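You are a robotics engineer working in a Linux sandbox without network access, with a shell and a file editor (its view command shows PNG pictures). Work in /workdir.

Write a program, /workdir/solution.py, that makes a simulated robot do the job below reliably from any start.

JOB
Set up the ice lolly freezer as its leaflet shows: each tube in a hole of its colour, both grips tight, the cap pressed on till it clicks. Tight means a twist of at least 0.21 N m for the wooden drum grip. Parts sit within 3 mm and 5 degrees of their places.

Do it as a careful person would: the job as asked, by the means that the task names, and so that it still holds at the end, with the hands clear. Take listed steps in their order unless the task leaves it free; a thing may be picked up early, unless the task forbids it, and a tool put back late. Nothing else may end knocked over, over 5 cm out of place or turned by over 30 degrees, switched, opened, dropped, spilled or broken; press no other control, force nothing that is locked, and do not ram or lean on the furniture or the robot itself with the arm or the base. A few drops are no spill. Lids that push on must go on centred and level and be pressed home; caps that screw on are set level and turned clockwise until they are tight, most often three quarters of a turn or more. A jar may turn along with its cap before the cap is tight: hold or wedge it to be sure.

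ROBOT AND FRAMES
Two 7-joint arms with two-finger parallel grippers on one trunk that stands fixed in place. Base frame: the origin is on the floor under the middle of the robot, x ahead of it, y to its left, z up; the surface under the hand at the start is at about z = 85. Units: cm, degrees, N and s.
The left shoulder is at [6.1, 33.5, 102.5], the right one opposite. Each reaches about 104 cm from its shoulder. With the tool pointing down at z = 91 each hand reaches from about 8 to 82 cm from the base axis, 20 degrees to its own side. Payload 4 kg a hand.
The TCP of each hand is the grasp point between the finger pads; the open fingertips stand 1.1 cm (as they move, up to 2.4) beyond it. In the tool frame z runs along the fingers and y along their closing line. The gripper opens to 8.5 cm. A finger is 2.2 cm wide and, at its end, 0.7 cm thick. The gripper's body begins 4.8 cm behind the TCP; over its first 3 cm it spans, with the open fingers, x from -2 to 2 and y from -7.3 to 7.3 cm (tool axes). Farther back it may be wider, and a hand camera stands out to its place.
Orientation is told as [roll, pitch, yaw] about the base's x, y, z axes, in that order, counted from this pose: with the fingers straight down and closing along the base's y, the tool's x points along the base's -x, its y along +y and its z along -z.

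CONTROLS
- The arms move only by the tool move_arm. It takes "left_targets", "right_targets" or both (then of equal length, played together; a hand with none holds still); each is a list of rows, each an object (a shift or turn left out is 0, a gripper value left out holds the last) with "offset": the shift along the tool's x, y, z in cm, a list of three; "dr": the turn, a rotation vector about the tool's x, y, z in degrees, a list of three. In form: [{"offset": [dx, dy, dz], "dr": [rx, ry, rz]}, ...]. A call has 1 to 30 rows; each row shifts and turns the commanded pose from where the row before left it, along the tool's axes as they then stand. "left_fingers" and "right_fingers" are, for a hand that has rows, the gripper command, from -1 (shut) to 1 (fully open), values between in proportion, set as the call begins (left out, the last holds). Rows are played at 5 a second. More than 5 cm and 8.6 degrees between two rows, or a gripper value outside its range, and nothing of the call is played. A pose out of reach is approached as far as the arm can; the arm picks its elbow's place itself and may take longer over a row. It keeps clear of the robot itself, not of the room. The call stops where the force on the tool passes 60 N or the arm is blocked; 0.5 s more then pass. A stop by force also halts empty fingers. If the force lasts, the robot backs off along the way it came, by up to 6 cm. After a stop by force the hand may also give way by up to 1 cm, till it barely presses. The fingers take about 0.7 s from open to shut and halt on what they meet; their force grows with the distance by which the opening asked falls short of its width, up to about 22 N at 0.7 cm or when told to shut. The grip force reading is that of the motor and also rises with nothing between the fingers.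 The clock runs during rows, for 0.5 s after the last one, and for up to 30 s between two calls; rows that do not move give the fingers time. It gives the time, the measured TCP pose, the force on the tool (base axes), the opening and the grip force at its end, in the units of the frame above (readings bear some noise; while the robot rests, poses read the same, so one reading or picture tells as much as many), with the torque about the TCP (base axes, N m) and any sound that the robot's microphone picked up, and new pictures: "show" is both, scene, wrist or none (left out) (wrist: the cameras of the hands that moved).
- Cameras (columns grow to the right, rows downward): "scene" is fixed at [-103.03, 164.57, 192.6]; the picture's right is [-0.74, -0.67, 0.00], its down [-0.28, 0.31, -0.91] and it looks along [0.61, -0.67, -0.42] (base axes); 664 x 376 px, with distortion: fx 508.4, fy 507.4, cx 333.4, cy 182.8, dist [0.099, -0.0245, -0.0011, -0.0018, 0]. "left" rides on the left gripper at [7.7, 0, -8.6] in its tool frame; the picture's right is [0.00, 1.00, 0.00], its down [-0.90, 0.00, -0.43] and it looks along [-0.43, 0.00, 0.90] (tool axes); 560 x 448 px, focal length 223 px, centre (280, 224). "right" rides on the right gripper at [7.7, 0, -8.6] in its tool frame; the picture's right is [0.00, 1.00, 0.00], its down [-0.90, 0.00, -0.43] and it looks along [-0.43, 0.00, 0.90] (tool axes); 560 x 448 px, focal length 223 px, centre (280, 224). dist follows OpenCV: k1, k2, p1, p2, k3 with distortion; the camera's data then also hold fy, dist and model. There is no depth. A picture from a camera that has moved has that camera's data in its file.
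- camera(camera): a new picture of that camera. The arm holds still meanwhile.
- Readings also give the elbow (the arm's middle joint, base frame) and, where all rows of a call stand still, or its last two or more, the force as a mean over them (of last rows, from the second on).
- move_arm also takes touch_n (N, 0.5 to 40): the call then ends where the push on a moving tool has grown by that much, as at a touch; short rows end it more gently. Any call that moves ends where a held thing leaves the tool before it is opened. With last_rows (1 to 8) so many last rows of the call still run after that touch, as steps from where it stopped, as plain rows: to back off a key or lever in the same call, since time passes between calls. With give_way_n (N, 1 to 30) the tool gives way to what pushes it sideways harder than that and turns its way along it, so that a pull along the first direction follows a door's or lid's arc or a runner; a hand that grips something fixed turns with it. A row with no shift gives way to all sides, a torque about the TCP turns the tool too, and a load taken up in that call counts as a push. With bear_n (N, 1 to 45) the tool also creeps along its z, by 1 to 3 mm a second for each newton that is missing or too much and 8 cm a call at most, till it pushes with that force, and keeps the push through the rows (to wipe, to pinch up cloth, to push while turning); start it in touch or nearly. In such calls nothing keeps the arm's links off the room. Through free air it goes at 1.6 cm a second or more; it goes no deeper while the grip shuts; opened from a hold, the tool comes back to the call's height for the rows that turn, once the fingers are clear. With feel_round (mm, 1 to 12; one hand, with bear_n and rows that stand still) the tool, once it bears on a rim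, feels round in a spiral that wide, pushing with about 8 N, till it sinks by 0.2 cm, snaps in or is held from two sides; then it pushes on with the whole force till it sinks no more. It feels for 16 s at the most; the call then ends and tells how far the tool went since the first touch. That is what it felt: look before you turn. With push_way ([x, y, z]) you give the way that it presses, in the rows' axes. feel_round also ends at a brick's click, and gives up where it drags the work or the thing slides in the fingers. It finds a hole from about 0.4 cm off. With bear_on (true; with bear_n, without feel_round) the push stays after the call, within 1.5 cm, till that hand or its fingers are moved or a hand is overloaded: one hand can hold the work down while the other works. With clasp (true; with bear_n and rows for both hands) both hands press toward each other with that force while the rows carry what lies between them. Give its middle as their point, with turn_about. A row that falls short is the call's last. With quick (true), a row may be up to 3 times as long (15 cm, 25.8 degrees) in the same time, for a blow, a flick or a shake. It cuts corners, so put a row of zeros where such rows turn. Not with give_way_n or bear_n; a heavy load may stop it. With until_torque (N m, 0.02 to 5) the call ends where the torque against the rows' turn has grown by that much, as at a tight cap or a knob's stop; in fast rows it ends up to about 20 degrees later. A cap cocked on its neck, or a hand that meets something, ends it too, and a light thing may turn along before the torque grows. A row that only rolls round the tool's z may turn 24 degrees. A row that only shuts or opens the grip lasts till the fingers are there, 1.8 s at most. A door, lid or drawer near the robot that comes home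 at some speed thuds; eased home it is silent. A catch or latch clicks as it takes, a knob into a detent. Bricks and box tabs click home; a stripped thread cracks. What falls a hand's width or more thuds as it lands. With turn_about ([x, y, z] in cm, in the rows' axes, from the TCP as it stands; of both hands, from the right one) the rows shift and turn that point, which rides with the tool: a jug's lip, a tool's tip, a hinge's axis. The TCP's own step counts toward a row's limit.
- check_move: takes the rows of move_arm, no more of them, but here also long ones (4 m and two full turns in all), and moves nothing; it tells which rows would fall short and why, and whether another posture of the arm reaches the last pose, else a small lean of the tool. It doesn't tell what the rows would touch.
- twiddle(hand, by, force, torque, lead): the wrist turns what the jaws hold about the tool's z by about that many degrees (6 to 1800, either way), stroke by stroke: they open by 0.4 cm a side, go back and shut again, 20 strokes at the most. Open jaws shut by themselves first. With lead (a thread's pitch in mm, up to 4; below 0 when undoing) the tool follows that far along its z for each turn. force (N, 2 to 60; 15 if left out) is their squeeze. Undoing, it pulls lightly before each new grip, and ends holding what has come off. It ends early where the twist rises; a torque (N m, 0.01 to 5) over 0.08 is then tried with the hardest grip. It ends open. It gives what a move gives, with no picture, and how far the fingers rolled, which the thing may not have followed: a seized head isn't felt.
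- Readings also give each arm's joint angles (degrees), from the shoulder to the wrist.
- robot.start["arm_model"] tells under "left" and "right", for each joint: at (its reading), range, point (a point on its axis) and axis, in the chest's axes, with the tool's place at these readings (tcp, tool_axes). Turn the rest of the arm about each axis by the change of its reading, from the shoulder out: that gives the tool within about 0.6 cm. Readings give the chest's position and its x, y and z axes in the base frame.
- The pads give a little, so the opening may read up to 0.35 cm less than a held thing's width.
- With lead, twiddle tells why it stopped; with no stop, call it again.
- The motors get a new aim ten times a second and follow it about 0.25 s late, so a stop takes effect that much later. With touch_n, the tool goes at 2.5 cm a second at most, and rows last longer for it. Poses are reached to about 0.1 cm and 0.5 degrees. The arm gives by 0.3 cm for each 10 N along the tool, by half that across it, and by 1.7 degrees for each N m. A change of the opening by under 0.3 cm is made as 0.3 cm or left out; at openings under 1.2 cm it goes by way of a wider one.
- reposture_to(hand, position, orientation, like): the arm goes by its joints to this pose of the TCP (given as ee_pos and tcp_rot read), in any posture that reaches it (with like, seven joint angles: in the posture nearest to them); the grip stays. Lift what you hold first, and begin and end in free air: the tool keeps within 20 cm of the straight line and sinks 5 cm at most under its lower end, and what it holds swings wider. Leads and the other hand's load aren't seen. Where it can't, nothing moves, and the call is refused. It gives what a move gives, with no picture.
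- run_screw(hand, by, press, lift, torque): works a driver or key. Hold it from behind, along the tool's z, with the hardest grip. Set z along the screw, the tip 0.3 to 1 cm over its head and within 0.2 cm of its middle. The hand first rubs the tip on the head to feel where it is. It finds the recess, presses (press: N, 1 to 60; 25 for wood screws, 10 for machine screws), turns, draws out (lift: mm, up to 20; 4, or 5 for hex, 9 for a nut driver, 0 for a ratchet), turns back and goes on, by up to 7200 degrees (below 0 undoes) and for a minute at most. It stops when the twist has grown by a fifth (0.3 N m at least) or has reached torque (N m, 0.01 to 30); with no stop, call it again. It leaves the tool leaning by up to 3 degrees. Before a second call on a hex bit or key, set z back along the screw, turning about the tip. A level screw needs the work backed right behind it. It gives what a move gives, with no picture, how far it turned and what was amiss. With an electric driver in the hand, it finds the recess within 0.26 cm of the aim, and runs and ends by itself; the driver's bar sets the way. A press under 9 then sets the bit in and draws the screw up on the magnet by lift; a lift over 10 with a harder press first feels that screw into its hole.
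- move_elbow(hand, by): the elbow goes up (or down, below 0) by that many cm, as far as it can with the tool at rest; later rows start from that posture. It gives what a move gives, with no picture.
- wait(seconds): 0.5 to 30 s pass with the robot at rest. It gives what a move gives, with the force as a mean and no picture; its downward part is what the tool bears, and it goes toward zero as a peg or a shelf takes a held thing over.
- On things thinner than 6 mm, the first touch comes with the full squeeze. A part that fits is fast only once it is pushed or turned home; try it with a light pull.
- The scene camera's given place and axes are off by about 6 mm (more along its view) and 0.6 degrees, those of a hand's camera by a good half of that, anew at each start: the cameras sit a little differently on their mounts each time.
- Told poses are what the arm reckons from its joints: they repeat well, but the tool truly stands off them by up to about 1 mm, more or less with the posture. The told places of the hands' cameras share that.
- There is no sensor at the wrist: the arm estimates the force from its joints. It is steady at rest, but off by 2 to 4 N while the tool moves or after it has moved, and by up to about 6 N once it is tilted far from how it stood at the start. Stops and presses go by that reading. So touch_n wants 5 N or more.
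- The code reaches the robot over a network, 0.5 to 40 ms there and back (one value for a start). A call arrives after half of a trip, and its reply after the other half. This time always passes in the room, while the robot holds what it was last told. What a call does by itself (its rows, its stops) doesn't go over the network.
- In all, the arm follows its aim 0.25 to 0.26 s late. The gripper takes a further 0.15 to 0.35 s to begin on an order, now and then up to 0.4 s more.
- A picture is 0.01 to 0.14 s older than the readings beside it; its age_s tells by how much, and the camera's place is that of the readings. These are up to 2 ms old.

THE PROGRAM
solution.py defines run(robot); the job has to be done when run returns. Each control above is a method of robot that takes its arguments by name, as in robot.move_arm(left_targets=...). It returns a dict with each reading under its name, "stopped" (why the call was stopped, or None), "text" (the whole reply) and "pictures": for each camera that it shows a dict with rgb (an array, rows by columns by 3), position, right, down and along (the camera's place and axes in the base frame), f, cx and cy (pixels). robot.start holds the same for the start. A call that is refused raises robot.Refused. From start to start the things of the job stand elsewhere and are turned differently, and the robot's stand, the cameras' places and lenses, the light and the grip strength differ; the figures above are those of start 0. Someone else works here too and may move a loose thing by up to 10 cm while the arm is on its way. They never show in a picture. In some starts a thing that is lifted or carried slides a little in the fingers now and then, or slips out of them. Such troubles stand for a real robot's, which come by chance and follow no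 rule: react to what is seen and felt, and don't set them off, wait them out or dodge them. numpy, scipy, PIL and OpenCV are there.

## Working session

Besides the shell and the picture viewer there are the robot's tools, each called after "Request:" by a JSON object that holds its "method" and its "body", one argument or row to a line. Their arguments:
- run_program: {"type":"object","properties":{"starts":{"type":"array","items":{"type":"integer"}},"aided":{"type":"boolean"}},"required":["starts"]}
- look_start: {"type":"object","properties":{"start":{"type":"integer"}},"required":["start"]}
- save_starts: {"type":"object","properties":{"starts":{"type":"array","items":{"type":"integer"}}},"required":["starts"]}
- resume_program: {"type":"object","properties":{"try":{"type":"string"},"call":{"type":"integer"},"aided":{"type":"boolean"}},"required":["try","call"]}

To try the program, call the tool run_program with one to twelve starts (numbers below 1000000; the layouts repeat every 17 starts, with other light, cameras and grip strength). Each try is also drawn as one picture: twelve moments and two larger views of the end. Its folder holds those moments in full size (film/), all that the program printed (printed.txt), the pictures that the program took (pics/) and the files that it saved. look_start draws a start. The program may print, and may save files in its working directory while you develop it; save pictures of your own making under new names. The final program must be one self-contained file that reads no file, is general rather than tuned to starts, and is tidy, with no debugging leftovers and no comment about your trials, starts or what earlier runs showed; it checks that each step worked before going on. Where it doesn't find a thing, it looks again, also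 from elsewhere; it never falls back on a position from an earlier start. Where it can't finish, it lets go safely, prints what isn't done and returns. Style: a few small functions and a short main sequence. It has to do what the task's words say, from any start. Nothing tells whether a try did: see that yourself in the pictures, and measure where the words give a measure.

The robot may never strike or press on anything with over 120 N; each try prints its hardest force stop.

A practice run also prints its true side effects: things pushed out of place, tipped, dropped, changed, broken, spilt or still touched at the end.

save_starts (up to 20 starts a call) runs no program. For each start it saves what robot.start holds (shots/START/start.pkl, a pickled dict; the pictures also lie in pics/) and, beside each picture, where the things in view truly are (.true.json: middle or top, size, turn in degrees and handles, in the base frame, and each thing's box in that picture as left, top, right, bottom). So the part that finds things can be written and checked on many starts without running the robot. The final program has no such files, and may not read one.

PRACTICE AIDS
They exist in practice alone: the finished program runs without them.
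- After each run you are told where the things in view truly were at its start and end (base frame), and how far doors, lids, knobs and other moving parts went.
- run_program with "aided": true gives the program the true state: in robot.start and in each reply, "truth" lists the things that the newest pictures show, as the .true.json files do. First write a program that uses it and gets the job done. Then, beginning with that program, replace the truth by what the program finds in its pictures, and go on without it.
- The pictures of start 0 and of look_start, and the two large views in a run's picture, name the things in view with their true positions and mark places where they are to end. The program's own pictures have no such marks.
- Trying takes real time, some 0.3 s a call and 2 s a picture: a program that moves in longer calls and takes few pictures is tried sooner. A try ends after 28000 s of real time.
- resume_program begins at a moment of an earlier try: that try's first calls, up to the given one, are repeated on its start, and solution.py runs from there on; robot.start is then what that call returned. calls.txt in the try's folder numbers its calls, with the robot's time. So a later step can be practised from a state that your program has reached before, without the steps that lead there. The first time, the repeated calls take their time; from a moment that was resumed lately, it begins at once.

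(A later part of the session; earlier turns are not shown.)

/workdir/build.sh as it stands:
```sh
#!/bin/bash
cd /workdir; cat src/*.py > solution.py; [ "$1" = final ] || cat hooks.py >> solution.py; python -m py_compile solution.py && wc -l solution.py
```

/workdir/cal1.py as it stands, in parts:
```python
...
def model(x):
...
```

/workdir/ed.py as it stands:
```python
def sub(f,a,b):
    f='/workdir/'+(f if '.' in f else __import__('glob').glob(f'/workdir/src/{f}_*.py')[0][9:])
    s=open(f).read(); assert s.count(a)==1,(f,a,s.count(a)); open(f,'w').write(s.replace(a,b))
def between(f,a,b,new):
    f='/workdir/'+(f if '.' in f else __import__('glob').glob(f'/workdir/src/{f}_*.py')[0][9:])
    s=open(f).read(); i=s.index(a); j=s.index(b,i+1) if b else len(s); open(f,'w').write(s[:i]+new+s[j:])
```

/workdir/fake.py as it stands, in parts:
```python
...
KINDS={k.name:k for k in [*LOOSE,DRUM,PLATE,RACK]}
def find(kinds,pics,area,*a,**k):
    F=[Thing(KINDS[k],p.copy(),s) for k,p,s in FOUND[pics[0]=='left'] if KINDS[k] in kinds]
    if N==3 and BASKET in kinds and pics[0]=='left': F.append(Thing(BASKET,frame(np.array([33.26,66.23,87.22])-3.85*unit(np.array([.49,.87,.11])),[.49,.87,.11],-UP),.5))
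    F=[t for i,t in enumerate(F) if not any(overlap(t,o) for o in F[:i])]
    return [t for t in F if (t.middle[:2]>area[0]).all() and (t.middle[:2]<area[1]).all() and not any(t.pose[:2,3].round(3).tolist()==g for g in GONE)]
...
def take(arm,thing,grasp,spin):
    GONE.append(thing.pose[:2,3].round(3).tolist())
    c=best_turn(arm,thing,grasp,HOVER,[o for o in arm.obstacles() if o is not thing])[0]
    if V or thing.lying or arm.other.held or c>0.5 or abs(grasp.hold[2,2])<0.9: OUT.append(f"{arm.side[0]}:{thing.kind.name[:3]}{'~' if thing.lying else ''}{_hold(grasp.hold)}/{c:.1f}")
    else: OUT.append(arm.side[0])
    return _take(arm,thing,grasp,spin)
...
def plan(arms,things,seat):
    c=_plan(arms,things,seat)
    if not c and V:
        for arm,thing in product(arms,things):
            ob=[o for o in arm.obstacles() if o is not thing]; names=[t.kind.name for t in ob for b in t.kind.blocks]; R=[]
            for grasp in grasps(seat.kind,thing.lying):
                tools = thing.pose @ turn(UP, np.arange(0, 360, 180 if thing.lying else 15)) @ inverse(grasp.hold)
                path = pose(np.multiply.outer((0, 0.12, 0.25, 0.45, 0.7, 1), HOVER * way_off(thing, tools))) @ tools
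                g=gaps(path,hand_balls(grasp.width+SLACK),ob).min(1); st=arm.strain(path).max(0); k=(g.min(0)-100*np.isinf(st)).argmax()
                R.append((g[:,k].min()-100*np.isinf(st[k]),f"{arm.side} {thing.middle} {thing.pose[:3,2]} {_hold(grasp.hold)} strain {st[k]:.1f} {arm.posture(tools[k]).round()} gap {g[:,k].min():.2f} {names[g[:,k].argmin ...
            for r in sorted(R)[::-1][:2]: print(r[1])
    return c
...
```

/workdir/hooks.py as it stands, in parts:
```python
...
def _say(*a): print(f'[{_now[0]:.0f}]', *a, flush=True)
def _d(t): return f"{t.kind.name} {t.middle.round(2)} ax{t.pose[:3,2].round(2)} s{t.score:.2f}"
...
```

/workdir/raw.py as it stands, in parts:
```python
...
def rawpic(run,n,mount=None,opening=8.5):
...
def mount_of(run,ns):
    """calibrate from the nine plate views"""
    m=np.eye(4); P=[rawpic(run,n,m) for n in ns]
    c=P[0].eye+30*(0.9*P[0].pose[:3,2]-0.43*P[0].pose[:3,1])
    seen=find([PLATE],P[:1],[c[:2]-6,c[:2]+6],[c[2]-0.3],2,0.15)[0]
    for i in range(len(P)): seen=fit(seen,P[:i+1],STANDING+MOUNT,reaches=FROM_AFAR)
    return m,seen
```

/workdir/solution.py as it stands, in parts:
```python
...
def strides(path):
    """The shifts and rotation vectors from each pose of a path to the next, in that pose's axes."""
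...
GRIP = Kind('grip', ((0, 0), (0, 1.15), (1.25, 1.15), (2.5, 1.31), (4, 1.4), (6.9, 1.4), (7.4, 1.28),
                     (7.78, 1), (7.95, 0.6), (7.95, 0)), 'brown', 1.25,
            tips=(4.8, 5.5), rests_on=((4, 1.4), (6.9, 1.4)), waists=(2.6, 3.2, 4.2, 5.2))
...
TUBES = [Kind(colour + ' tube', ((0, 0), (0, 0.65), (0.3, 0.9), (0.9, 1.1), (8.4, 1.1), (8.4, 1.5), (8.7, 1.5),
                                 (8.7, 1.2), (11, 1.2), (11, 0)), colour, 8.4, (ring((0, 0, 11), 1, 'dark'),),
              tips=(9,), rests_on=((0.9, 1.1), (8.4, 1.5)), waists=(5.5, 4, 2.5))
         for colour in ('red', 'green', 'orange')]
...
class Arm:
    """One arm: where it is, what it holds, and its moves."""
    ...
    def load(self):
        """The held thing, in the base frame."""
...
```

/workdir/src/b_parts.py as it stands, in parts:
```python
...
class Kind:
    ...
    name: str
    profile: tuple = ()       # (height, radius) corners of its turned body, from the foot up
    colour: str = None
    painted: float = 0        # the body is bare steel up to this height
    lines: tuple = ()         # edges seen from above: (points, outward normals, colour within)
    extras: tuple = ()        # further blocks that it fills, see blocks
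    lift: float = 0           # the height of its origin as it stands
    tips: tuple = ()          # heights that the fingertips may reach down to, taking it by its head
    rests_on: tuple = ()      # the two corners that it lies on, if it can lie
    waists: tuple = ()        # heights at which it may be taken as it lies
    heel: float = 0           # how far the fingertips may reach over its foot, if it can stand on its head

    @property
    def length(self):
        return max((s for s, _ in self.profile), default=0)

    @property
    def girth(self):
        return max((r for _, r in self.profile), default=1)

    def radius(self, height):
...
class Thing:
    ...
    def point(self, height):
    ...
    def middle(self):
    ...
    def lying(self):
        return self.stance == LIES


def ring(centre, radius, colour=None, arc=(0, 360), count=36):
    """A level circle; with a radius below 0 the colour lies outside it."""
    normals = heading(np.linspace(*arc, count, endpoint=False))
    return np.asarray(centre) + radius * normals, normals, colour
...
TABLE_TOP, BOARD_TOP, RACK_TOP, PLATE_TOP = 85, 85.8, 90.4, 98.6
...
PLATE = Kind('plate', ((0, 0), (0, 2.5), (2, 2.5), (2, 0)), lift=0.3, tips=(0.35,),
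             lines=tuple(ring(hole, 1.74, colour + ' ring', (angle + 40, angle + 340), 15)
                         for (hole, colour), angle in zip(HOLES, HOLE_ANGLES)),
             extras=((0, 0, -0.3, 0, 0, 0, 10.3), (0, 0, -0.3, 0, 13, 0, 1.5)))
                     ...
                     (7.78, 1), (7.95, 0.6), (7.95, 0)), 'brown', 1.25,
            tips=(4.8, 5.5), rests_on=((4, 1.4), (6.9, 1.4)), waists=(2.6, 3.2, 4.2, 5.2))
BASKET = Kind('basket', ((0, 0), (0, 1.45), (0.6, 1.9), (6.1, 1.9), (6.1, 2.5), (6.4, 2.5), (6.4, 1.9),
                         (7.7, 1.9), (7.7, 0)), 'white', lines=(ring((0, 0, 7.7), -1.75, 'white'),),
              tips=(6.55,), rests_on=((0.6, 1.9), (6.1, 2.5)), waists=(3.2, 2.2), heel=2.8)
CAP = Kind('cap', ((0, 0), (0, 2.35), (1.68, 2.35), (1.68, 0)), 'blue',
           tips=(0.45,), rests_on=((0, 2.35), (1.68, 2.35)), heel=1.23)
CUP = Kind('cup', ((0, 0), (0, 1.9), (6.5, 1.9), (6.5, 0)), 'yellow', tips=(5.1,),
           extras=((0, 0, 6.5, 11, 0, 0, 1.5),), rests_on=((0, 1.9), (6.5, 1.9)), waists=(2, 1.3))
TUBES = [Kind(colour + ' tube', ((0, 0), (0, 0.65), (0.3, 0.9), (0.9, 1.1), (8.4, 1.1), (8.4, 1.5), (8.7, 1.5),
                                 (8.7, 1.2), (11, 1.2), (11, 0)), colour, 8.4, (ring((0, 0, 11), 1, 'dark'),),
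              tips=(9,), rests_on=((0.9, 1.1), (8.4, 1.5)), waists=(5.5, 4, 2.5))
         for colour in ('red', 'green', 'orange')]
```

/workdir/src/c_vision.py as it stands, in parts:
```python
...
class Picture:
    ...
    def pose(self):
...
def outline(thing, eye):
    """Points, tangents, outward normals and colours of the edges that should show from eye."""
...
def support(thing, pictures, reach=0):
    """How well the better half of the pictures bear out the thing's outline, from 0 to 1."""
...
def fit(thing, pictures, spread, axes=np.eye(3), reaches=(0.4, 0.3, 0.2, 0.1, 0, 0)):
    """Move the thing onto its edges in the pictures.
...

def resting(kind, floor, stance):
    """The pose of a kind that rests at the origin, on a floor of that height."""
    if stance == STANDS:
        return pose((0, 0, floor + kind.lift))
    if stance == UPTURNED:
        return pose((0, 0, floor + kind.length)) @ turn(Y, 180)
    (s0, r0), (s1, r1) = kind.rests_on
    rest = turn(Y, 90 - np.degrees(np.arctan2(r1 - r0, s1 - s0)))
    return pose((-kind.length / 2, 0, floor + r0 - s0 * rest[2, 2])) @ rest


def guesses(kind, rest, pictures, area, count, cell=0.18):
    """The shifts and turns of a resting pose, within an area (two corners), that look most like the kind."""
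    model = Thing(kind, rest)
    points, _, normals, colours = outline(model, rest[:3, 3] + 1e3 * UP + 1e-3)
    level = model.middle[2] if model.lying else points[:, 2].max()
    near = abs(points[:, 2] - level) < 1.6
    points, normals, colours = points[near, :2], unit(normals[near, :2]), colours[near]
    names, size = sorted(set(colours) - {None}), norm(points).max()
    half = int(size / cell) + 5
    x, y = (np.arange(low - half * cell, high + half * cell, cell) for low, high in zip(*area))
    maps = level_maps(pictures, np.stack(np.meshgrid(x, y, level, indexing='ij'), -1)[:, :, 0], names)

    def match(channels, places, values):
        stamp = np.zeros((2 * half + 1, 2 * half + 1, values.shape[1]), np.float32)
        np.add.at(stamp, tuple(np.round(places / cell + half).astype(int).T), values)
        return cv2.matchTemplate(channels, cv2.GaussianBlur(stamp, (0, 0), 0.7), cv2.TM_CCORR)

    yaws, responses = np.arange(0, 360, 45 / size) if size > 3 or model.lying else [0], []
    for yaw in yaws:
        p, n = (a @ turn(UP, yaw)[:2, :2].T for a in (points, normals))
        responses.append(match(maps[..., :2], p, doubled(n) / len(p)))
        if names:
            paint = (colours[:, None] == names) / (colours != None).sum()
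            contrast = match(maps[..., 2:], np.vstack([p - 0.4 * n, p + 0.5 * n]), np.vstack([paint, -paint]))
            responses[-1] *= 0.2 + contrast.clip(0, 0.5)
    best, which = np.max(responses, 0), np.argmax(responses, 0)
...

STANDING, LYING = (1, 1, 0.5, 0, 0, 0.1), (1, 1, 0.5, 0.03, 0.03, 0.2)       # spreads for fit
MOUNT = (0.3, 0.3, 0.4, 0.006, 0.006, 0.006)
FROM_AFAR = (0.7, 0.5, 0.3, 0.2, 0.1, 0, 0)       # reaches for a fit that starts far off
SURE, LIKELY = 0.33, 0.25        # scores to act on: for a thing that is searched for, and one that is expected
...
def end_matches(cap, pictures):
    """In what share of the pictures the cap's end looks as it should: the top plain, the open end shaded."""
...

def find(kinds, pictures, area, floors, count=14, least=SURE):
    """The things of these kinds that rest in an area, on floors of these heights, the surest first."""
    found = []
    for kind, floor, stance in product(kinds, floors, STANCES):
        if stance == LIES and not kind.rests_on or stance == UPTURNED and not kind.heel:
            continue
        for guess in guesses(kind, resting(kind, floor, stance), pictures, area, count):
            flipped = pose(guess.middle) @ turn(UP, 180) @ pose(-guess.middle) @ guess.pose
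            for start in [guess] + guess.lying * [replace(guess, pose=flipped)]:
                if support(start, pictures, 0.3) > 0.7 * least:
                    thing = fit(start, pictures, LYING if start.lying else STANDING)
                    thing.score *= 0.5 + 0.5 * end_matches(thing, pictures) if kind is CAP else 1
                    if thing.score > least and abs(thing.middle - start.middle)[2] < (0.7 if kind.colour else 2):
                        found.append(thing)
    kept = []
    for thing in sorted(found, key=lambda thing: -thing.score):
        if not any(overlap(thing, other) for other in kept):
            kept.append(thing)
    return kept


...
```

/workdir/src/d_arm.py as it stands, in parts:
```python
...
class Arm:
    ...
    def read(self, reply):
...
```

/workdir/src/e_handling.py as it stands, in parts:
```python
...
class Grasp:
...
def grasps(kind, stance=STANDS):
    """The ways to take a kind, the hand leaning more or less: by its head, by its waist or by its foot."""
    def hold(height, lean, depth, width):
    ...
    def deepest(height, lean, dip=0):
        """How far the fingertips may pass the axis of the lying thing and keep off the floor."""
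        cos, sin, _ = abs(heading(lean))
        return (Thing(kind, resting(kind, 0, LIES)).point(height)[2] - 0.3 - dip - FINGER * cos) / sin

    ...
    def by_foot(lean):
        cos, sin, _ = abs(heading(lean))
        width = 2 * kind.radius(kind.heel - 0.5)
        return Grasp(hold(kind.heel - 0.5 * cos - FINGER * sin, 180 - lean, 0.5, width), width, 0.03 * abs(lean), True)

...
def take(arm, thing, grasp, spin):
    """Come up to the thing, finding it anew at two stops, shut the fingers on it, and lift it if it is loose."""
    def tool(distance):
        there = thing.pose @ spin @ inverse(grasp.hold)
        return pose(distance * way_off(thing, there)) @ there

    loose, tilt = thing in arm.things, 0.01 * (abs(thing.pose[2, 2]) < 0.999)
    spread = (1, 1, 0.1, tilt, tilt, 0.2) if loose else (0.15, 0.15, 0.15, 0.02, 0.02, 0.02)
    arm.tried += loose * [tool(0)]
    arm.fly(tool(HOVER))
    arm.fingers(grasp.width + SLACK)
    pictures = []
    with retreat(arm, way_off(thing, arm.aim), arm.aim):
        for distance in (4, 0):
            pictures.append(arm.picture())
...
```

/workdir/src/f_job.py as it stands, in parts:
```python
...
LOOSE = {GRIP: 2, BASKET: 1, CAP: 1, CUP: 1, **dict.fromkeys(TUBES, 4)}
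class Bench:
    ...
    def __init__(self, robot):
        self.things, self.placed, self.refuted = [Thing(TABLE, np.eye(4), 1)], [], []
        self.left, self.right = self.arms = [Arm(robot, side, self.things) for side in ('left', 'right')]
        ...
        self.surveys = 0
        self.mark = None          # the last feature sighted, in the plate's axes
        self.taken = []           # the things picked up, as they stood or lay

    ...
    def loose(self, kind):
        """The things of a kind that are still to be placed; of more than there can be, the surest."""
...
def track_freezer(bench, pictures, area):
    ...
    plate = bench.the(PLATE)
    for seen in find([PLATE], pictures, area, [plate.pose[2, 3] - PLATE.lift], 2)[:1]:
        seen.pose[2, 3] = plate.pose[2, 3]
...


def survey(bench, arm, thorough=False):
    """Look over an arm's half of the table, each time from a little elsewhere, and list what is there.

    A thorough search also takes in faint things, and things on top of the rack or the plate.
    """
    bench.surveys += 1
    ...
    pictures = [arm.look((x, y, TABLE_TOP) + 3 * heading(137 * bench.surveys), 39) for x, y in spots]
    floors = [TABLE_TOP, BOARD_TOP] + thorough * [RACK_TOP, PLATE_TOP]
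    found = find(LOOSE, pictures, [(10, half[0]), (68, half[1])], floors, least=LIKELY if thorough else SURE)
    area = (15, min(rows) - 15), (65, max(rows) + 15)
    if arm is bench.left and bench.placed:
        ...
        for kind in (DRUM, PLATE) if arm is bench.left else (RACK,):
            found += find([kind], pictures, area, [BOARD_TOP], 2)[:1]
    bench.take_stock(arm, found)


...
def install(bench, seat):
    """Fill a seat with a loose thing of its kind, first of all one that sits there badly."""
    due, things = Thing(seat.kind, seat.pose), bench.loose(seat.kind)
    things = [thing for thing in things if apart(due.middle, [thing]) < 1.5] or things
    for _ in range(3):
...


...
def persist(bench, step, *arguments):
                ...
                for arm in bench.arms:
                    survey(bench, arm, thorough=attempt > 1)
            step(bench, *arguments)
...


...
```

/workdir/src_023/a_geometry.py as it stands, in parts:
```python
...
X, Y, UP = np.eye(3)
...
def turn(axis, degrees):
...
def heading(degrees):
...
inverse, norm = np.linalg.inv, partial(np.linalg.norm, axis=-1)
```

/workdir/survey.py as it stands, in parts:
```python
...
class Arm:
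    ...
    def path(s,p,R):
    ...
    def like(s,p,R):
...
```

View /workdir/v/a.png

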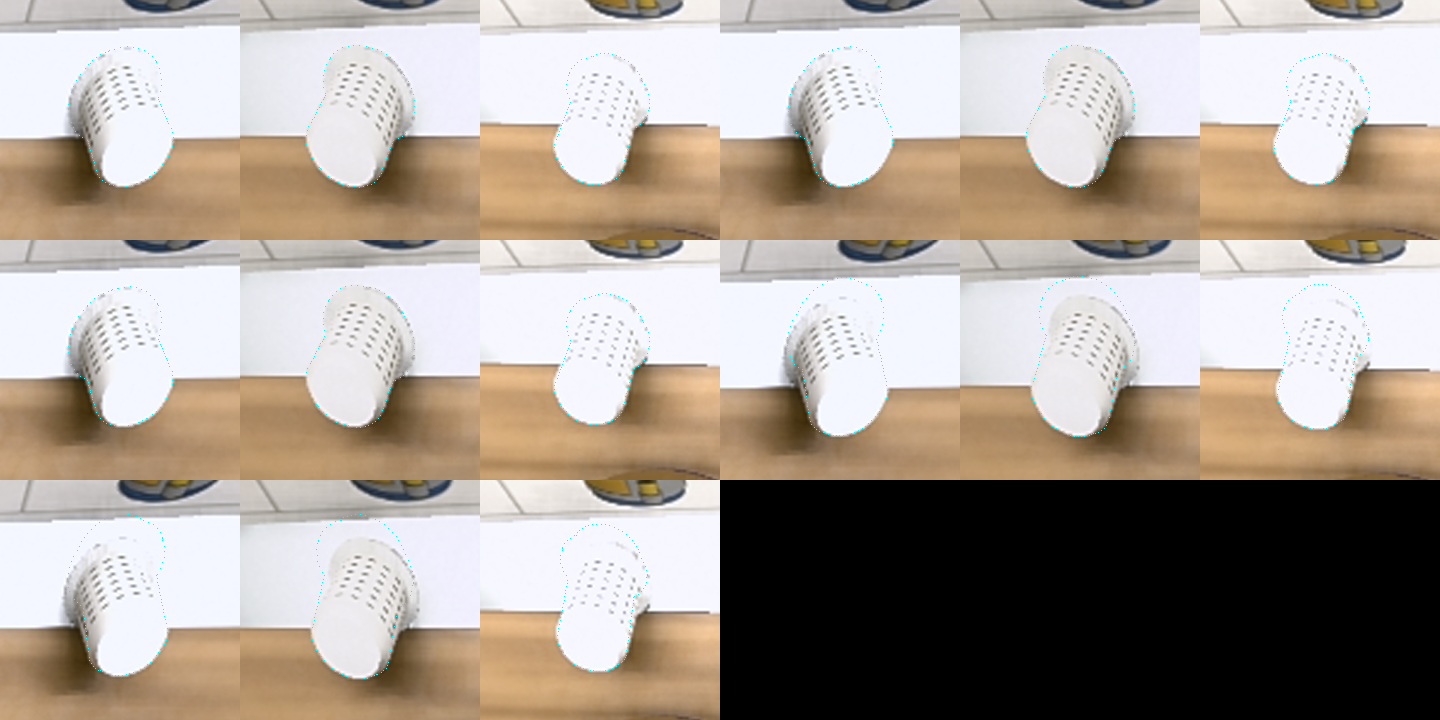

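```bash
cd /workdir; cat > e29.py <<'E'
from ed import *
sub('b',"""    rests_on: tuple = ()      # the two corners that it lies on, if it can lie
""","""    tilts: tuple = (0,)       # the angles of its axis from upright at which it rests on a flat floor
""")
sub('b',"""    heel: float = 0           # how far the fingertips may reach over its foot, if it can stand on its head
""","")
sub('b',"rests_on=((4, 1.4), (6.9, 1.4))","tilts=(0, 90)")
sub('b',"rests_on=((0.6, 1.9), (6.1, 2.5)), waists=(3.2, 2.2), heel=2.8)","tilts=(0, 83.8, 180), waists=(3.2, 2.2))")
sub('b',"'blue',\n           tips=(0.45,), rests_on=((0, 2.35), (1.68, 2.35)), heel=1.23)","'blue', tips=(0.45,), tilts=(0, 90, 180))")
sub('b',"rests_on=((0, 1.9), (6.5, 1.9))","tilts=(0, 90)")
sub('b',"rests_on=((0.9, 1.1), (8.4, 1.5))","tilts=(0, 86.9)")
between('c','def resting(','    points, _, normals, colours = outline(model','''def resting(kind, floor, tilt):
    """A thing over the origin that rests at a tilt on a floor of that height."""
    cos, sin, _ = heading(tilt)
    lowest = min((s * cos - r * sin for s, r in kind.profile), default=0) - kind.lift
    return Thing(kind, pose((-sin * kind.length / 2, 0, floor - lowest)) @ turn(Y, tilt))


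def rests(kinds, floors):
    return [(kind, floor, tilt) for kind, floor in product(kinds, floors) for tilt in kind.tilts]


def guesses(model, pictures, area, count, cell=0.18):
    """The shifts and turns of a resting thing, within an area (two corners), that the pictures are most like."""
    kind, rest = model.kind, model.pose
''')
sub('c',"if size > 3 or model.lying else [0], []","if size > 3 or model.leaning else [0], []")
sub('b',"""        return self.stance == LIES
""","""        return self.stance == LIES

    @property
    def leaning(self):
        return abs(self.pose[2, 2]) < 0.999
""")
sub('c',"STANDING, LYING = (1, 1, 0.5, 0, 0, 0.1), (1, 1, 0.5, 0.03, 0.03, 0.2)       # spreads for fit",
"STANDING, LYING = (1, 1, 0.5, 0, 0, 0.1), (1, 1, 0.5, 0.03, 0.03, 0.2)       # spreads for fit\nPROPPED = (1, 1, 0.5, 0.2, 0.2, 0.2)")
between('c','def find(','    kept = []','''def find(candidates, pictures, area, count=14, least=SURE):
    """The things in an area, the surest first. candidates: triples of a kind, a floor and a tilt."""
    found = []
    for kind, floor, tilt in candidates:
        for guess in guesses(resting(kind, floor, tilt), pictures, area, count):
            flipped = pose(guess.middle) @ turn(UP, 180) @ pose(-guess.middle) @ guess.pose
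            for start in [guess] + guess.lying * [replace(guess, pose=flipped)]:
                if tilt in kind.tilts and support(start, pictures, 0.3) > 0.7 * least:
                    thing = fit(start, pictures, LYING if start.lying else STANDING)
                elif tilt not in kind.tilts and support(start, pictures, 0.5) > 0.7 * least:
                    thing = fit(start, pictures, PROPPED, reaches=FROM_AFAR)
                    thing.score *= 0.85
                else:
                    continue
                thing.score *= 0.5 + 0.5 * end_matches(thing, pictures) if kind is CAP else 1
                if thing.score > least and abs(thing.middle - start.middle)[2] < (0.7 if tilt in kind.tilts and kind.colour else 2):
                    found.append(thing)
''')
sub('e',"(Thing(kind, resting(kind, 0, LIES)).point(height)[2]","(resting(kind, 0, kind.tilts[1]).point(height)[2]")
sub('e',"""        width = 2 * kind.radius(kind.heel - 0.5)
        return Grasp(hold(kind.heel - 0.5 * cos""","""        tips = min(2.8, kind.length - 0.45)
        width = 2 * kind.radius(tips - 0.5)
        return Grasp(hold(tips - 0.5 * cos""")
sub('e',"0.01 * (abs(thing.pose[2, 2]) < 0.999)","0.01 * thing.leaning")
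sub('f',"find([PLATE], pictures, area, [plate.pose[2, 3] - PLATE.lift], 2)","find([(PLATE, plate.pose[2, 3] - PLATE.lift, 0)], pictures, area, 2)")
sub('f',"find([kind], pictures, area, [BOARD_TOP], 2)","find([(kind, BOARD_TOP, 0)], pictures, area, 2)")
E
python e29.py; sed -i 's/find(\[PLATE\],P\[:1\],\[c\[:2\]-6,c\[:2\]+6\],\[c\[2\]-0.3\],2,0.15)/find([(PLATE,c[2]-0.3,0)],P[:1],[c[:2]-6,c[:2]+6],2,0.15)/' raw.py
cat > u3.py <<'E'
from raw import *
import time
np.set_printoptions(precision=2,suppress=True)
for run,cal,surveys in (
   ('023_start85',[32,35,40,44,49,54,57,62,66],([179,183,187,191,195,200],[324,327,331,335,339,343],[385,388,392,396,399,402],[457,460,464,468,473,477],[524,528,531,535,539,543])),):
    m,pl=mount_of(run,cal); print(run,pl.score)
    for ns in surveys:
        P=[rawpic(run,n,m) for n in ns]; t0=time.time()
        C=rests([BASKET],[TABLE_TOP,BOARD_TOP])+[(BASKET,85.4,t) for t in (15,45,70,110,135,165)]
        print(ns[0],*[f'{t.kind.name} {t.middle} {t.pose[:3,2]} {t.score:.2f};' for t in find(C,P,[(10,4),(68,78)],least=0.25)],round(time.time()-t0))
        for tilt in (120,135,150,165):
            G=guesses(resting(BASKET,85.4,tilt),P,[(10,4),(68,78)],40)
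            for i,g in enumerate(G):
                if norm((g.middle-(52.4,20.6,0))[:2])<3:
                    b=fit(g,P,PROPPED,reaches=FROM_AFAR); print('  ',tilt,'guess',i,g.middle,g.pose[:3,2],round(g.score,3),round(support(g,P,0.5),2),b.middle,b.pose[:3,2],round(b.score,2))
E
export OMP_NUM_THREADS=1; python u3.py
```

```text
023_start85 0.7907296051559218
179 basket [24.67 55.89 89.74] [0. 0. 1.] 0.60; basket [64.59 66.72 87.51] [-0.02  0.99  0.1 ] 0.29; basket [48.16 71.89 88.95] [0. 0. 1.] 0.28; 13
   120 guess 13 [53.92 21.28 88.97] [ 0.09  0.86 -0.5 ] 0.069 0.13 [53.97 21.38 89.11] [-0.01  0.91 -0.42] 0.1
   120 guess 20 [53.92 18.94 88.97] [ 0.05 -0.86 -0.5 ] 0.067 0.09 [53.98 18.96 89.03] [-0.   -0.93 -0.38] 0.08
   135 guess 32 [54.1  20.02 89.47] [ 0.08 -0.7  -0.71] 0.104 0.11 [54.32 19.81 90.48] [ 0.1  -0.75 -0.66] 0.09
   150 guess 17 [54.1  19.3  89.68] [ 0.05 -0.5  -0.87] 0.123 0.1 [54.37 19.   90.54] [ 0.09 -0.64 -0.77] 0.09
   165 guess 9 [54.46 19.12 89.61] [ 0.22  0.14 -0.97] 0.179 0.12 [54.43 19.45 89.91] [ 0.12  0.21 -0.97] 0.09
   165 guess 13 [54.46 20.92 89.61] [ 0.22  0.14 -0.97] 0.173 0.11 [54.54 21.24 89.86] [ 0.15  0.14 -0.98] 0.09
324 basket [26.03  9.37 90.03] [ 0.  0. -1.] 0.39; basket [51.83 20.74 89.11] [ 0.3   0.03 -0.95] 0.27; basket [18.06 13.57 87.64] [ 0.04 -0.99  0.11] 0.26; 15
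   120 guess 11 [53.02 20.2  88.97] [ 0.81  0.31 -0.5 ] 0.074 0.21 [53.05 20.33 88.74] [ 0.84  0.12 -0.53] 0.21
   135 guess 0 [52.48 21.64 89.47] [ 0.57  0.42 -0.71] 0.401 0.28 [52.46 21.76 89.97] [ 0.57  0.43 -0.7 ] 0.22
   135 guess 1 [52.48 19.66 89.47] [ 0.57 -0.41 -0.71] 0.386 0.27 [52.71 19.77 90.09] [ 0.67 -0.37 -0.65] 0.29
   150 guess 2 [52.3  20.92 89.68] [ 0.49  0.12 -0.87] 0.347 0.42 [52.39 20.58 89.44] [ 0.54 -0.04 -0.84] 0.49
   150 guess 3 [51.94 19.66 89.68] [ 0.36 -0.34 -0.87] 0.347 0.31 [51.86 19.98 89.36] [ 0.32 -0.29 -0.9 ] 0.3
   165 guess 1 [51.76 20.74 89.61] [ 0.26  0.   -0.97] 0.417 0.41 [51.83 20.74 89.11] [ 0.3   0.03 -0.95] 0.32
385 basket [51.74 20.79 89.21] [ 0.27  0.05 -0.96] 0.30; basket [26.28  9.05 88.9 ] [0. 0. 1.] 0.30; basket [46.86 73.08 88.74] [ 0. -0. -1.] 0.26; 14
   120 guess 3 [52.66 20.2  88.97] [ 0.74  0.45 -0.5 ] 0.082 0.17 [52.77 20.44 88.55] [ 0.78  0.32 -0.54] 0.17
   120 guess 10 [52.66 22.   88.97] [ 0.81  0.31 -0.5 ] 0.073 0.24 [52.76 21.71 90.28] [ 0.69  0.41 -0.6 ] 0.28
   135 guess 0 [52.66 20.02 89.47] [ 0.65 -0.29 -0.71] 0.433 0.3 [52.84 20.14 90.06] [ 0.72 -0.22 -0.65] 0.31
   135 guess 1 [52.66 21.28 89.47] [ 0.65  0.29 -0.71] 0.43 0.32 [52.79 21.26 90.03] [ 0.71  0.22 -0.67] 0.3
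   150 guess 0 [52.3  20.74 89.68] [ 0.5   0.   -0.87] 0.395 0.44 [52.37 20.59 89.45] [ 0.54 -0.04 -0.84] 0.42
   150 guess 18 [53.74 18.04 89.68] [ 0.06  0.5  -0.87] 0.123 0.13 [54.15 18.13 89.75] [ 0.18  0.41 -0.89] 0.13
   165 guess 0 [51.76 21.1  89.61] [ 0.25  0.07 -0.97] 0.444 0.4 [51.74 20.79 89.21] [ 0.27  0.05 -0.96] 0.35
457 basket [51.84 20.67 89.18] [ 0.3  -0.01 -0.95] 0.32; basket [48.24 71.72 88.8 ] [0. 0. 1.] 0.27; 15
   120 guess 10 [52.12 20.56 88.97] [ 0.64  0.58 -0.5 ] 0.071 0.26 [52.26 20.77 88.8 ] [ 0.7   0.56 -0.45] 0.16
   135 guess 0 [52.48 21.64 89.47] [ 0.57  0.42 -0.71] 0.43 0.27 [52.46 21.58 89.84] [ 0.55  0.36 -0.75] 0.24
   135 guess 1 [52.66 20.02 89.47] [ 0.65 -0.29 -0.71] 0.416 0.33 [52.6  20.11 89.77] [ 0.61 -0.24 -0.76] 0.29
   150 guess 0 [52.3  20.74 89.68] [ 0.5   0.   -0.87] 0.386 0.51 [52.41 20.58 89.48] [ 0.54 -0.04 -0.84] 0.47
   150 guess 2 [49.42 20.74 89.68] [-0.5   0.01 -0.87] 0.172 0.24 [49.56 20.72 89.59] [-0.59  0.01 -0.81] 0.21
   165 guess 0 [51.94 20.74 89.61] [ 0.26  0.   -0.97] 0.434 0.43 [51.84 20.67 89.18] [ 0.3  -0.01 -0.95] 0.38
524 basket [25.58  9.45 88.75] [ 0. -0. -1.] 0.32; basket [51.86 20.44 89.24] [ 0.31 -0.1  -0.95] 0.32; basket [13.9  77.98 86.79] [0.02 0.99 0.12] 0.26; 14
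   120 guess 12 [52.66 20.56 88.97] [ 0.81  0.31 -0.5 ] 0.072 0.24 [52.83 20.87 89.92] [ 0.72  0.08 -0.69] 0.3
   120 guess 18 [52.66 22.54 88.97] [ 0.85  0.16 -0.5 ] 0.069 0.18 [52.9  22.34 88.52] [ 0.89  0.28 -0.35] 0.19
   135 guess 0 [52.48 19.66 89.47] [ 0.57 -0.41 -0.71] 0.378 0.28 [52.46 19.9  89.69] [ 0.55 -0.32 -0.77] 0.28
   135 guess 1 [52.66 21.46 89.47] [ 0.65  0.29 -0.71] 0.374 0.31 [52.57 21.28 89.87] [ 0.6   0.25 -0.76] 0.25
   150 guess 0 [52.3  20.74 89.68] [ 0.5   0.   -0.87] 0.364 0.49 [52.42 20.56 89.52] [ 0.54 -0.04 -0.84] 0.51
   150 guess 5 [49.42 20.74 89.68] [-0.5   0.01 -0.87] 0.155 0.23 [49.55 20.71 89.64] [-0.6   0.02 -0.8 ] 0.21
   165 guess 1 [51.94 20.74 89.61] [ 0.26  0.   -0.97] 0.409 0.39 [51.86 20.44 89.24] [ 0.31 -0.1  -0.95] 0.37
```

```bash
cd /workdir; cat > e30.py <<'E'
from ed import *
between('c','def find(','    kept = []','''def find(candidates, pictures, area, count=14, least=SURE):
    """The things in an area, the surest first. candidates: triples of a kind, a floor and a tilt."""
    found = []
    for kind, floor, tilt in candidates:
        propped = tilt not in kind.tilts
        spread = PROPPED if propped else LYING if tilt % 180 else STANDING
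        for guess in guesses(resting(kind, floor, tilt), pictures, area, 6 if propped else count):
            flipped = pose(guess.middle) @ turn(UP, 180) @ pose(-guess.middle) @ guess.pose
            for start in [guess] + guess.lying * [replace(guess, pose=flipped)]:
                if support(start, pictures, 0.3) > 0.7 * least:
                    thing = fit(fit(start, pictures, spread) if propped else start, pictures, spread)
                    thing.score *= (1 + end_matches(thing, pictures)) / 2 if kind is CAP else 1
                    thing.score *= 0.85 if propped else 1
                    rise = abs(thing.middle - start.middle)[2]
                    if thing.score > least and rise < (1.2 if propped else 0.7 if kind.colour else 2):
                        found.append(thing)
''')
sub('f','''def survey(bench, arm, thorough=False):''','''def survey(bench, arm, least=SURE):''')
sub('f','''    A thorough search also takes in faint things, and things on top of the rack or the plate.
''','''    The kind that is wanted next may have fallen, so it is also sought on the rack, on the plate and propped up.
''')
between('f',"    floors = [TABLE_TOP","    area = (15, min",'''    candidates = rests(LOOSE, (TABLE_TOP, BOARD_TOP))
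    if bench.wanted in LOOSE:
        candidates += rests([bench.wanted], (RACK_TOP, PLATE_TOP))
        candidates += [(bench.wanted, (TABLE_TOP + BOARD_TOP) / 2, tilt) for tilt in range(15, 180, 15)]
    found = find(candidates, pictures, [(10, half[0]), (68, half[1])], least=least)
''')
sub('f',"thorough=attempt > 1)","SURE if attempt == 1 else LIKELY)")
sub('f',"""        self.mark = None  ""","""        self.wanted = None        # the kind that is being placed
        self.mark = None  """)
sub('f',"""    due, things = Thing(seat.kind, seat.pose), bench.loose(seat.kind)
""","""    bench.wanted, due, things = seat.kind, Thing(seat.kind, seat.pose), bench.loose(seat.kind)
""")
E
python e30.py
cat > u3.py <<'E'
from raw import *
import time
np.set_printoptions(precision=2,suppress=True)
for run,cal,surveys,K in (
   ('023_start85',[32,35,40,44,49,54,57,62,66],([179,183,187,191,195,200],[324,327,331,335,339,343],[385,388,392,396,399,402],[457,460,464,468,473,477],[524,528,531,535,539,543]),BASKET),
   ('023_start81',[34,37,41,46,49,53,58,62,66],([177,182,185,189,194,198],[375,378,382,386,389,392],[480,484,487,491,494,498]),CAP)):
    m,pl=mount_of(run,cal); print(run,pl.score)
    for ns in surveys:
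        P=[rawpic(run,n,m) for n in ns]; t0=time.time()
        C=rests([K],[TABLE_TOP,BOARD_TOP,RACK_TOP,PLATE_TOP])+[(K,85.4,t) for t in range(15,180,15)]
        print(ns[0],*[f'{t.kind.name} {t.middle} {t.pose[:3,2]} {t.score:.2f};' for t in find(C,P,[(10,4),(68,78)],least=0.25) if t.middle[2]<94 or t.middle[2]>96],round(time.time()-t0))
E
export OMP_NUM_THREADS=1; python u3.py
```

```text
023_start85 0.7907296051559218
179 basket [24.67 55.89 89.74] [0. 0. 1.] 0.60; basket [64.59 66.72 87.51] [-0.02  0.99  0.1 ] 0.29; basket [48.16 71.89 88.95] [0. 0. 1.] 0.28; 21
324 basket [52.4  20.58 89.44] [ 0.54 -0.04 -0.84] 0.41; basket [26.03  9.37 90.03] [ 0.  0. -1.] 0.39; basket [18.06 13.57 87.64] [ 0.04 -0.99  0.11] 0.26; 25
385 basket [52.37 20.58 89.43] [ 0.54 -0.04 -0.84] 0.36; basket [26.28  9.05 88.9 ] [0. 0. 1.] 0.30; basket [ 53.52  12.58 100.74] [ 0.01 -0.99  0.12] 0.27; basket [46.86 73.08 88.74] [ 0. -0. -1.] 0.26; 22
457 basket [52.41 20.58 89.48] [ 0.54 -0.04 -0.84] 0.39; basket [48.24 71.72 88.8 ] [0. 0. 1.] 0.27; basket [ 54.91  11.74 100.79] [ 0.02 -0.99  0.11] 0.26; 22
524 basket [52.42 20.57 89.52] [ 0.54 -0.03 -0.84] 0.44; basket [25.58  9.45 88.75] [ 0. -0. -1.] 0.32; basket [13.9  77.98 86.79] [0.02 0.99 0.12] 0.26; 21
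023_start81 0.7784160989292432
177 cap [31.03 41.34 86.61] [0. 0. 1.] 0.78; 11
375 cap [36.29 35.07 86.76] [ 0. -0. -1.] 0.73; 11
480 cap [36.38 35.27 86.77] [ 0.  0. -1.] 0.74; 11
```

```bash
cd /workdir; python - <<'E'
s=open('fake.py').read()
s=s.replace("""def find(kinds,pics,area,*a,**k):
""","""ODD=[a[1:].split(',') for a in sys.argv[1:] if a[0]=='-' and ',' in a]
def find(cands,pics,area,*a,**k):
    kinds={c[0] for c in cands}
""")
s=s.replace("""    F=[t for i,t in enumerate(F)""","""    for name,tilt,yaw in ODD:
        for t in [t for t in F if t.kind.name.startswith(name)][:1]:
            t.pose=pose((*t.middle[:2],0))@turn(UP,float(yaw))@resting(t.kind,85.8,float(tilt)).pose
    F=[t for i,t in enumerate(F)""")
s=s.replace("grasps(seat.kind,thing.lying)","grasps(seat.kind,thing.stance)")
s=s.replace("if V or thing.lying or","if V or thing.stance<1 or")
open('fake.py','w').write(s)
E
export OMP_NUM_THREADS=1; (python fake.py 0 1 2 5 -cap,180,0 -basket,180,0 > o1 & python fake.py 0 6 13 14 -cap,90,30 -basket,147,0 -red,150,70 -grip,45,200 -cup,180,0 > o2; wait); cat o1 o2
```

```text
The freezer is set up.
0 l l r:gri~-90/0.5 l:gri0/0.4 l:bas180/0.0 r:bas~10/0.1 r:cap-150/0.3 l:cap~0/0.1 l l l l l l l l l l l r:ora~90/0.6 l:ora0/0.1 r cpu 24 calls 402 travel 773
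The freezer is set up.
1 l l r:gri~-75/0.6 l:gri0/0.3 l:bas180/0.0 r:bas~10/0.1 r:cap-160/0.5 l:cap~0/0.1 l l l l>1.2 l l l l l l l r:ora~-90/0.7 l:ora0/0.1 l cpu 19 calls 395 travel 796
The freezer is set up.
2 l r:gri~90/0.7 l:gri0/0.4 r:gri~-90/0.7 l:gri0/0.4 r:bas-150/0.1 l:bas~0/0.1 r:cap-170/0.3 l:cap~0/0.1 l l l l l l r:gre~90/0.8 l:gre0/0.1 r:gre~-120/0.9 l:gre~0/0.1 l l r r r cpu 28 calls 428 travel 844
The freezer is set up.
5 l r:gri~-90/0.5 l:gri0/0.4 r(RACK) r:gri~90/0.8 l:gri-30/1.9 l:bas180/0.1 r:bas~10/0.1 r:cap-160/0.3 l:cap~0/0.1 l l l>1.2 l l l l l l l l r r cpu 33 calls 424 travel 838
The freezer is set up.
0 l r:gri~-90/0.5 l:gri0/0.4 r:gri-30/0.9 l:bas180/0.3 r:bas~10/0.1 l:cap~45/0.2 l l l r:red180/0.2 l:red~20/0.1 l l l l l l l r:ora~90/0.6 l:ora0/0.1 r:cup180/0.0 l:cup~0/0.1 cpu 26 calls 420 travel 808
The freezer is set up.
6 l l r:gri~-90/0.5 l:gri0/0.4 r:bas-150/0.0 l:bas~0/0.1 l:cap~45/0.2 r:red180/0.0 l:red~0/0.2 l l l:red30/0.0 l l r r l l r r r:cup180/0.0 l:cup~0/0.1 cpu 26 calls 422 travel 812
The freezer is set up.
13 l l r:gri~-90/0.6 l:gri0/0.4 l:bas-170/0.2 r:bas~10/0.1 l:cap~45/0.4 r:red180/0.0 l:red~0/0.2 l r:red~90/1.1 l:red20/0.0 r:red~-75/0.7 l:red20/0.1 l l l r l l l r r:cup180/0.0 l:cup~0/0.1 cpu 31 calls 437 travel 851
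The freezer is set up.
14 l l r:gri~90/0.6 l:gri0/0.4 l:bas180/0.3 r:bas~10/0.1 l:cap~60/0.2 r:red180/0.0 l:red~0/0.2 l l l l l l l l l l r:ora~90/0.5 l:ora0/0.1 r:cup180/0.0 l:cup~0/0.1 cpu 21 calls 409 travel 801solution:578: UserWarning: Gimbal lock detected. Setting third angle to zero since it is not possible to uniquely determine all angles.
solution:578: UserWarning: Gimbal lock detected. Setting third angle to zero since it is not possible to uniquely determine all angles.
```

```bash
cd /workdir; cat > drops.py <<'E'


# ================= practice only: let parts fall on purpose, to test the recovery
_rng = [None]; _due = {}; _truth = {}; _skip = [0]
PLAIN = %PLAIN%
_follow = Arm.follow
def _follow2(self, path, touch=None):
    name = self.held and self.held.kind.name
    if name and not touch and _due.get(name) and not self.other.held:
        if _due[name][0] < len(path) - 1:
            i = max(_due[name].pop(0), 1)
            _follow(self, path[:i])
            rows = [{'offset': s.tolist(), 'dr': r.tolist()} for s, r in zip(*strides(np.concatenate([[self.aim], path[i:i + 3]])))]
            _say('DROP', name, self.load.middle)
            self.rows(rows, **{self.side + '_fingers': float(min((self.opening + 0.8) / 4.25 - 1, 1))})
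            self.aim = path[i:i + 3][-1]
            self.rows([{}], **{self.side + '_fingers': -1.0})
        _due[name][0] -= len(path)
    return _follow(self, path, touch)
Arm.follow = _follow2
_survey = survey
def survey(bench, arm, *a):
    _truth.clear(); _survey(bench, arm, *a)
    if bench.wanted in LOOSE:
        key = bench.wanted.name.split()[0]
        _say('TRUTH', arm.side, [(c, t) for (n, c), t in _truth.items() if key in n and not any(norm(np.array(c) - p.middle) < 1 for p in bench.placed) and not (t < 2 and bench.wanted in TUBES)])
        _say('LOOSE', arm.side, [_d(t) for t in bench.loose(bench.wanted) if t.leaning or bench.wanted not in TUBES])
_persist2 = persist
def persist(bench, step, *a):
    if _skip[0]:
        _skip[0] -= 1; return True
    if not _persist2(bench, step, *a):
        _say('GAVE UP', step.__name__, a[:1] and a[0].name)
        if step is not set_part: return False
        _skip[0] = {GRIP: 1, BASKET: 3, CAP: 1}.get(a[0], 0)
    return True
_run2 = run
def run(robot):
    key = round(float(sum(robot.start['pictures']['left']['position'])), 1)
    rng = np.random.default_rng(int(key * 10) + %SEED%)
    if key not in PLAIN:
        for name in ('grip', 'basket', 'cap', 'cup', 'red tube', 'green tube', 'orange tube'):
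            _due[name] = [int(rng.integers(3, 19))]
    camera = robot.camera
    def cam(**k):
        r = camera(**k)
        for t in r.get('truth') or []: _truth[t['name'], tuple(t['centre'])] = t.get('tilt', 0)
        return r
    robot.camera = cam
    _run2(robot)
E
cat > build_drops.sh <<'E'
#!/bin/bash
cd /workdir; ./build.sh; sed "s/%PLAIN%/${1:-()}/; s/%SEED%/${2:-0}/" drops.py >> solution.py; python -m py_compile solution.py
E
chmod +x build_drops.sh; python - <<'E'
import json
for s in (81,85): print(json.load(open(f'/workdir/runs/023_start{s}/pics/000_left.json'))['position'])
import pickle
print(pickle.load(open('/workdir/shots/13/start.pkl','rb'))['pictures']['left']['position'], pickle.load(open('/workdir/shots/0/start.pkl','rb'))['pictures']['left']['position'])
E
grep -h "follow\|move_a [0-9]" runs/022_start70/printed.txt | sed -n 150,175p | cut -c1-100; grep -rn "truth" m1.py m2.py m3.py | head -5
```

```text
[28.78, 9.37, 127.57]
[36.61, 12.07, 118.38]
[ 28.82   9.02 127.44] [ 36.6   12.43 120.72]
[801]     r move_a 3  [ 35.44  12.67 105.53] F [ 1.  -0.1  0.6] w 4.73 q [60 25  6 73 -4 72  6]
[803]     r move_a 7 {'touch_n': 6} [ 35.45  12.69 104.62] F [ 1.1 -0.4  0.4] w 4.73 q [60 25  6 74 
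[805]     r move_a 8 {'touch_n': 6} [ 35.36  12.68 103.94] F [ 0.6 -0.6  0.5] w 4.73 q [60 26  6 76 
[806]     r move_a 1 {'right_fingers': 0.371764705882353} [ 35.36  12.68 103.94] F [ 0.8 -0.5  0.7] 
[807]     r move_a 2  [ 35.35  12.68 107.91] F [ 1.   0.2 -1.1] w 5.81 q [60 25  6 70 -4 76  5]
[809]     r move_a 2  [ 35.39  12.67 111.05] F [ 1.5  0.  -1.8] w 5.83 q [61 24  8 64 -4 82  6]
[815]     r move_a 24  [ 34.78 -55.99 120.07] F [ 2.1  0.5 -0.7] w 5.83 q [-10   9  37  70  -6 103  
[820]     l move_a 21  [ 35.62  12.91 110.25] F [-0.2  1.8 -2.1] w 4.99 q [ 27   6  -8  89   1  84 1
[822]     l move_a 1 {'left_fingers': -0.6470588235294117} [ 35.67  13.02 110.25] F [ 0.4  1.5 -1.4]
[823]     l move_a 3  [ 35.72  12.98 105.82] F [ 1.2  0.3 -1.1] w 1.49 q [ 27   8  -8  96   1  76 11
[828]     l move_a 25 {'touch_n': 25} [ 35.79  12.93 105.1 ] F [ 2.  -0.5  1.8] w 1.51 q [ 27   8  -
[829]     l move_a 4  [ 35.54  13.01 112.2 ] F [-0.8  0.7 -0.3] w 1.51 q [ 27   6  -8  86   1  88 11
[832]     l move_a 9  [ 23.1  -12.35 113.61] F [ 0.4  1.2 -1.9] w 1.51 q [ 64  25 -10  58   4  98  1
[833]     l move_a 2  [ 23.03 -12.22 109.62] F [ 0.7 -0.5 -2.5] w 1.49 q [ 63  24 -10  66   4  90  1
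[834]     l move_a 1 {'left_fingers': -0.17647058823529416} [ 23.02 -12.27 109.64] F [ 0.4 -1.1 -1.9
[836]     l move_a 5  [ 22.96 -12.49 101.12] F [ 1.   0.  -3.3] w 3.48 q [63 26 -9 80  4 74 20]
[840]     l move_a 9 {'touch_n': 8} [ 23.   -12.43  97.09] F [ 1.7  1.4 -1. ] w 3.48 q [ 63  28 -10 
[841]     l move_a 1 {'left_fingers': -1.0} [ 22.97 -12.46  97.11] F [ 1.6  1.4 -0.8] w 2.35 q [ 63 
[843]     l move_a 7  [ 22.96 -12.44 109.63] F [-0.1  0.7 -2. ] w 2.35 q [ 63  24 -11  67   4  89  2
[845]     l move_a 4  [ 20.52  -5.87 120.64] F [ 1.6  0.  -1.8] w 2.35 q [ 62  16 -12  58   3 106  2
[851]     l move_a 25  [ 32.06  10.64 124.07] F [ 0.2  0.3 -0.1] w 2.35 q [  54    6   16   64   -2 
[852]     l move_a 4  [ 37.25   5.93 113.12] F [-0.4  0.6 -2.7] w 2.35 q [  56   14   21   76   -5  
[854]     l move_a 3  [ 37.3    5.95 110.57] F [ 0.2  1.5 -2.5] w 2.35 q [  56   14   21   80   -5  
[857]     l move_a 11 {'touch_n': 6} [ 37.35   5.94 109.02] F [ 0.8 -0.2 -1.5] w 2.35 q [  56   14  
[861]     l move_a 14 {'touch_n': 6} [ 37.32   5.99 102.14] F [ 0.9  1.3 -2. ] w 2.35 q [  56   16  
[863]     l move_a 8 {'touch_n': 6} [ 37.33   6.   101.44] F [ 1.9  1.1 -1.4] w 2.35 q [  55   16   
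```

```bash
cd /workdir; sed -i "s/rng.integers(3, 19)/rng.integers(3, 20 if name in ('basket', 'cap', 'cup') else 32)/" drops.py; ./build_drops.sh "(165.7, 167.1)" 0
```

```text
1457 solution.py
```

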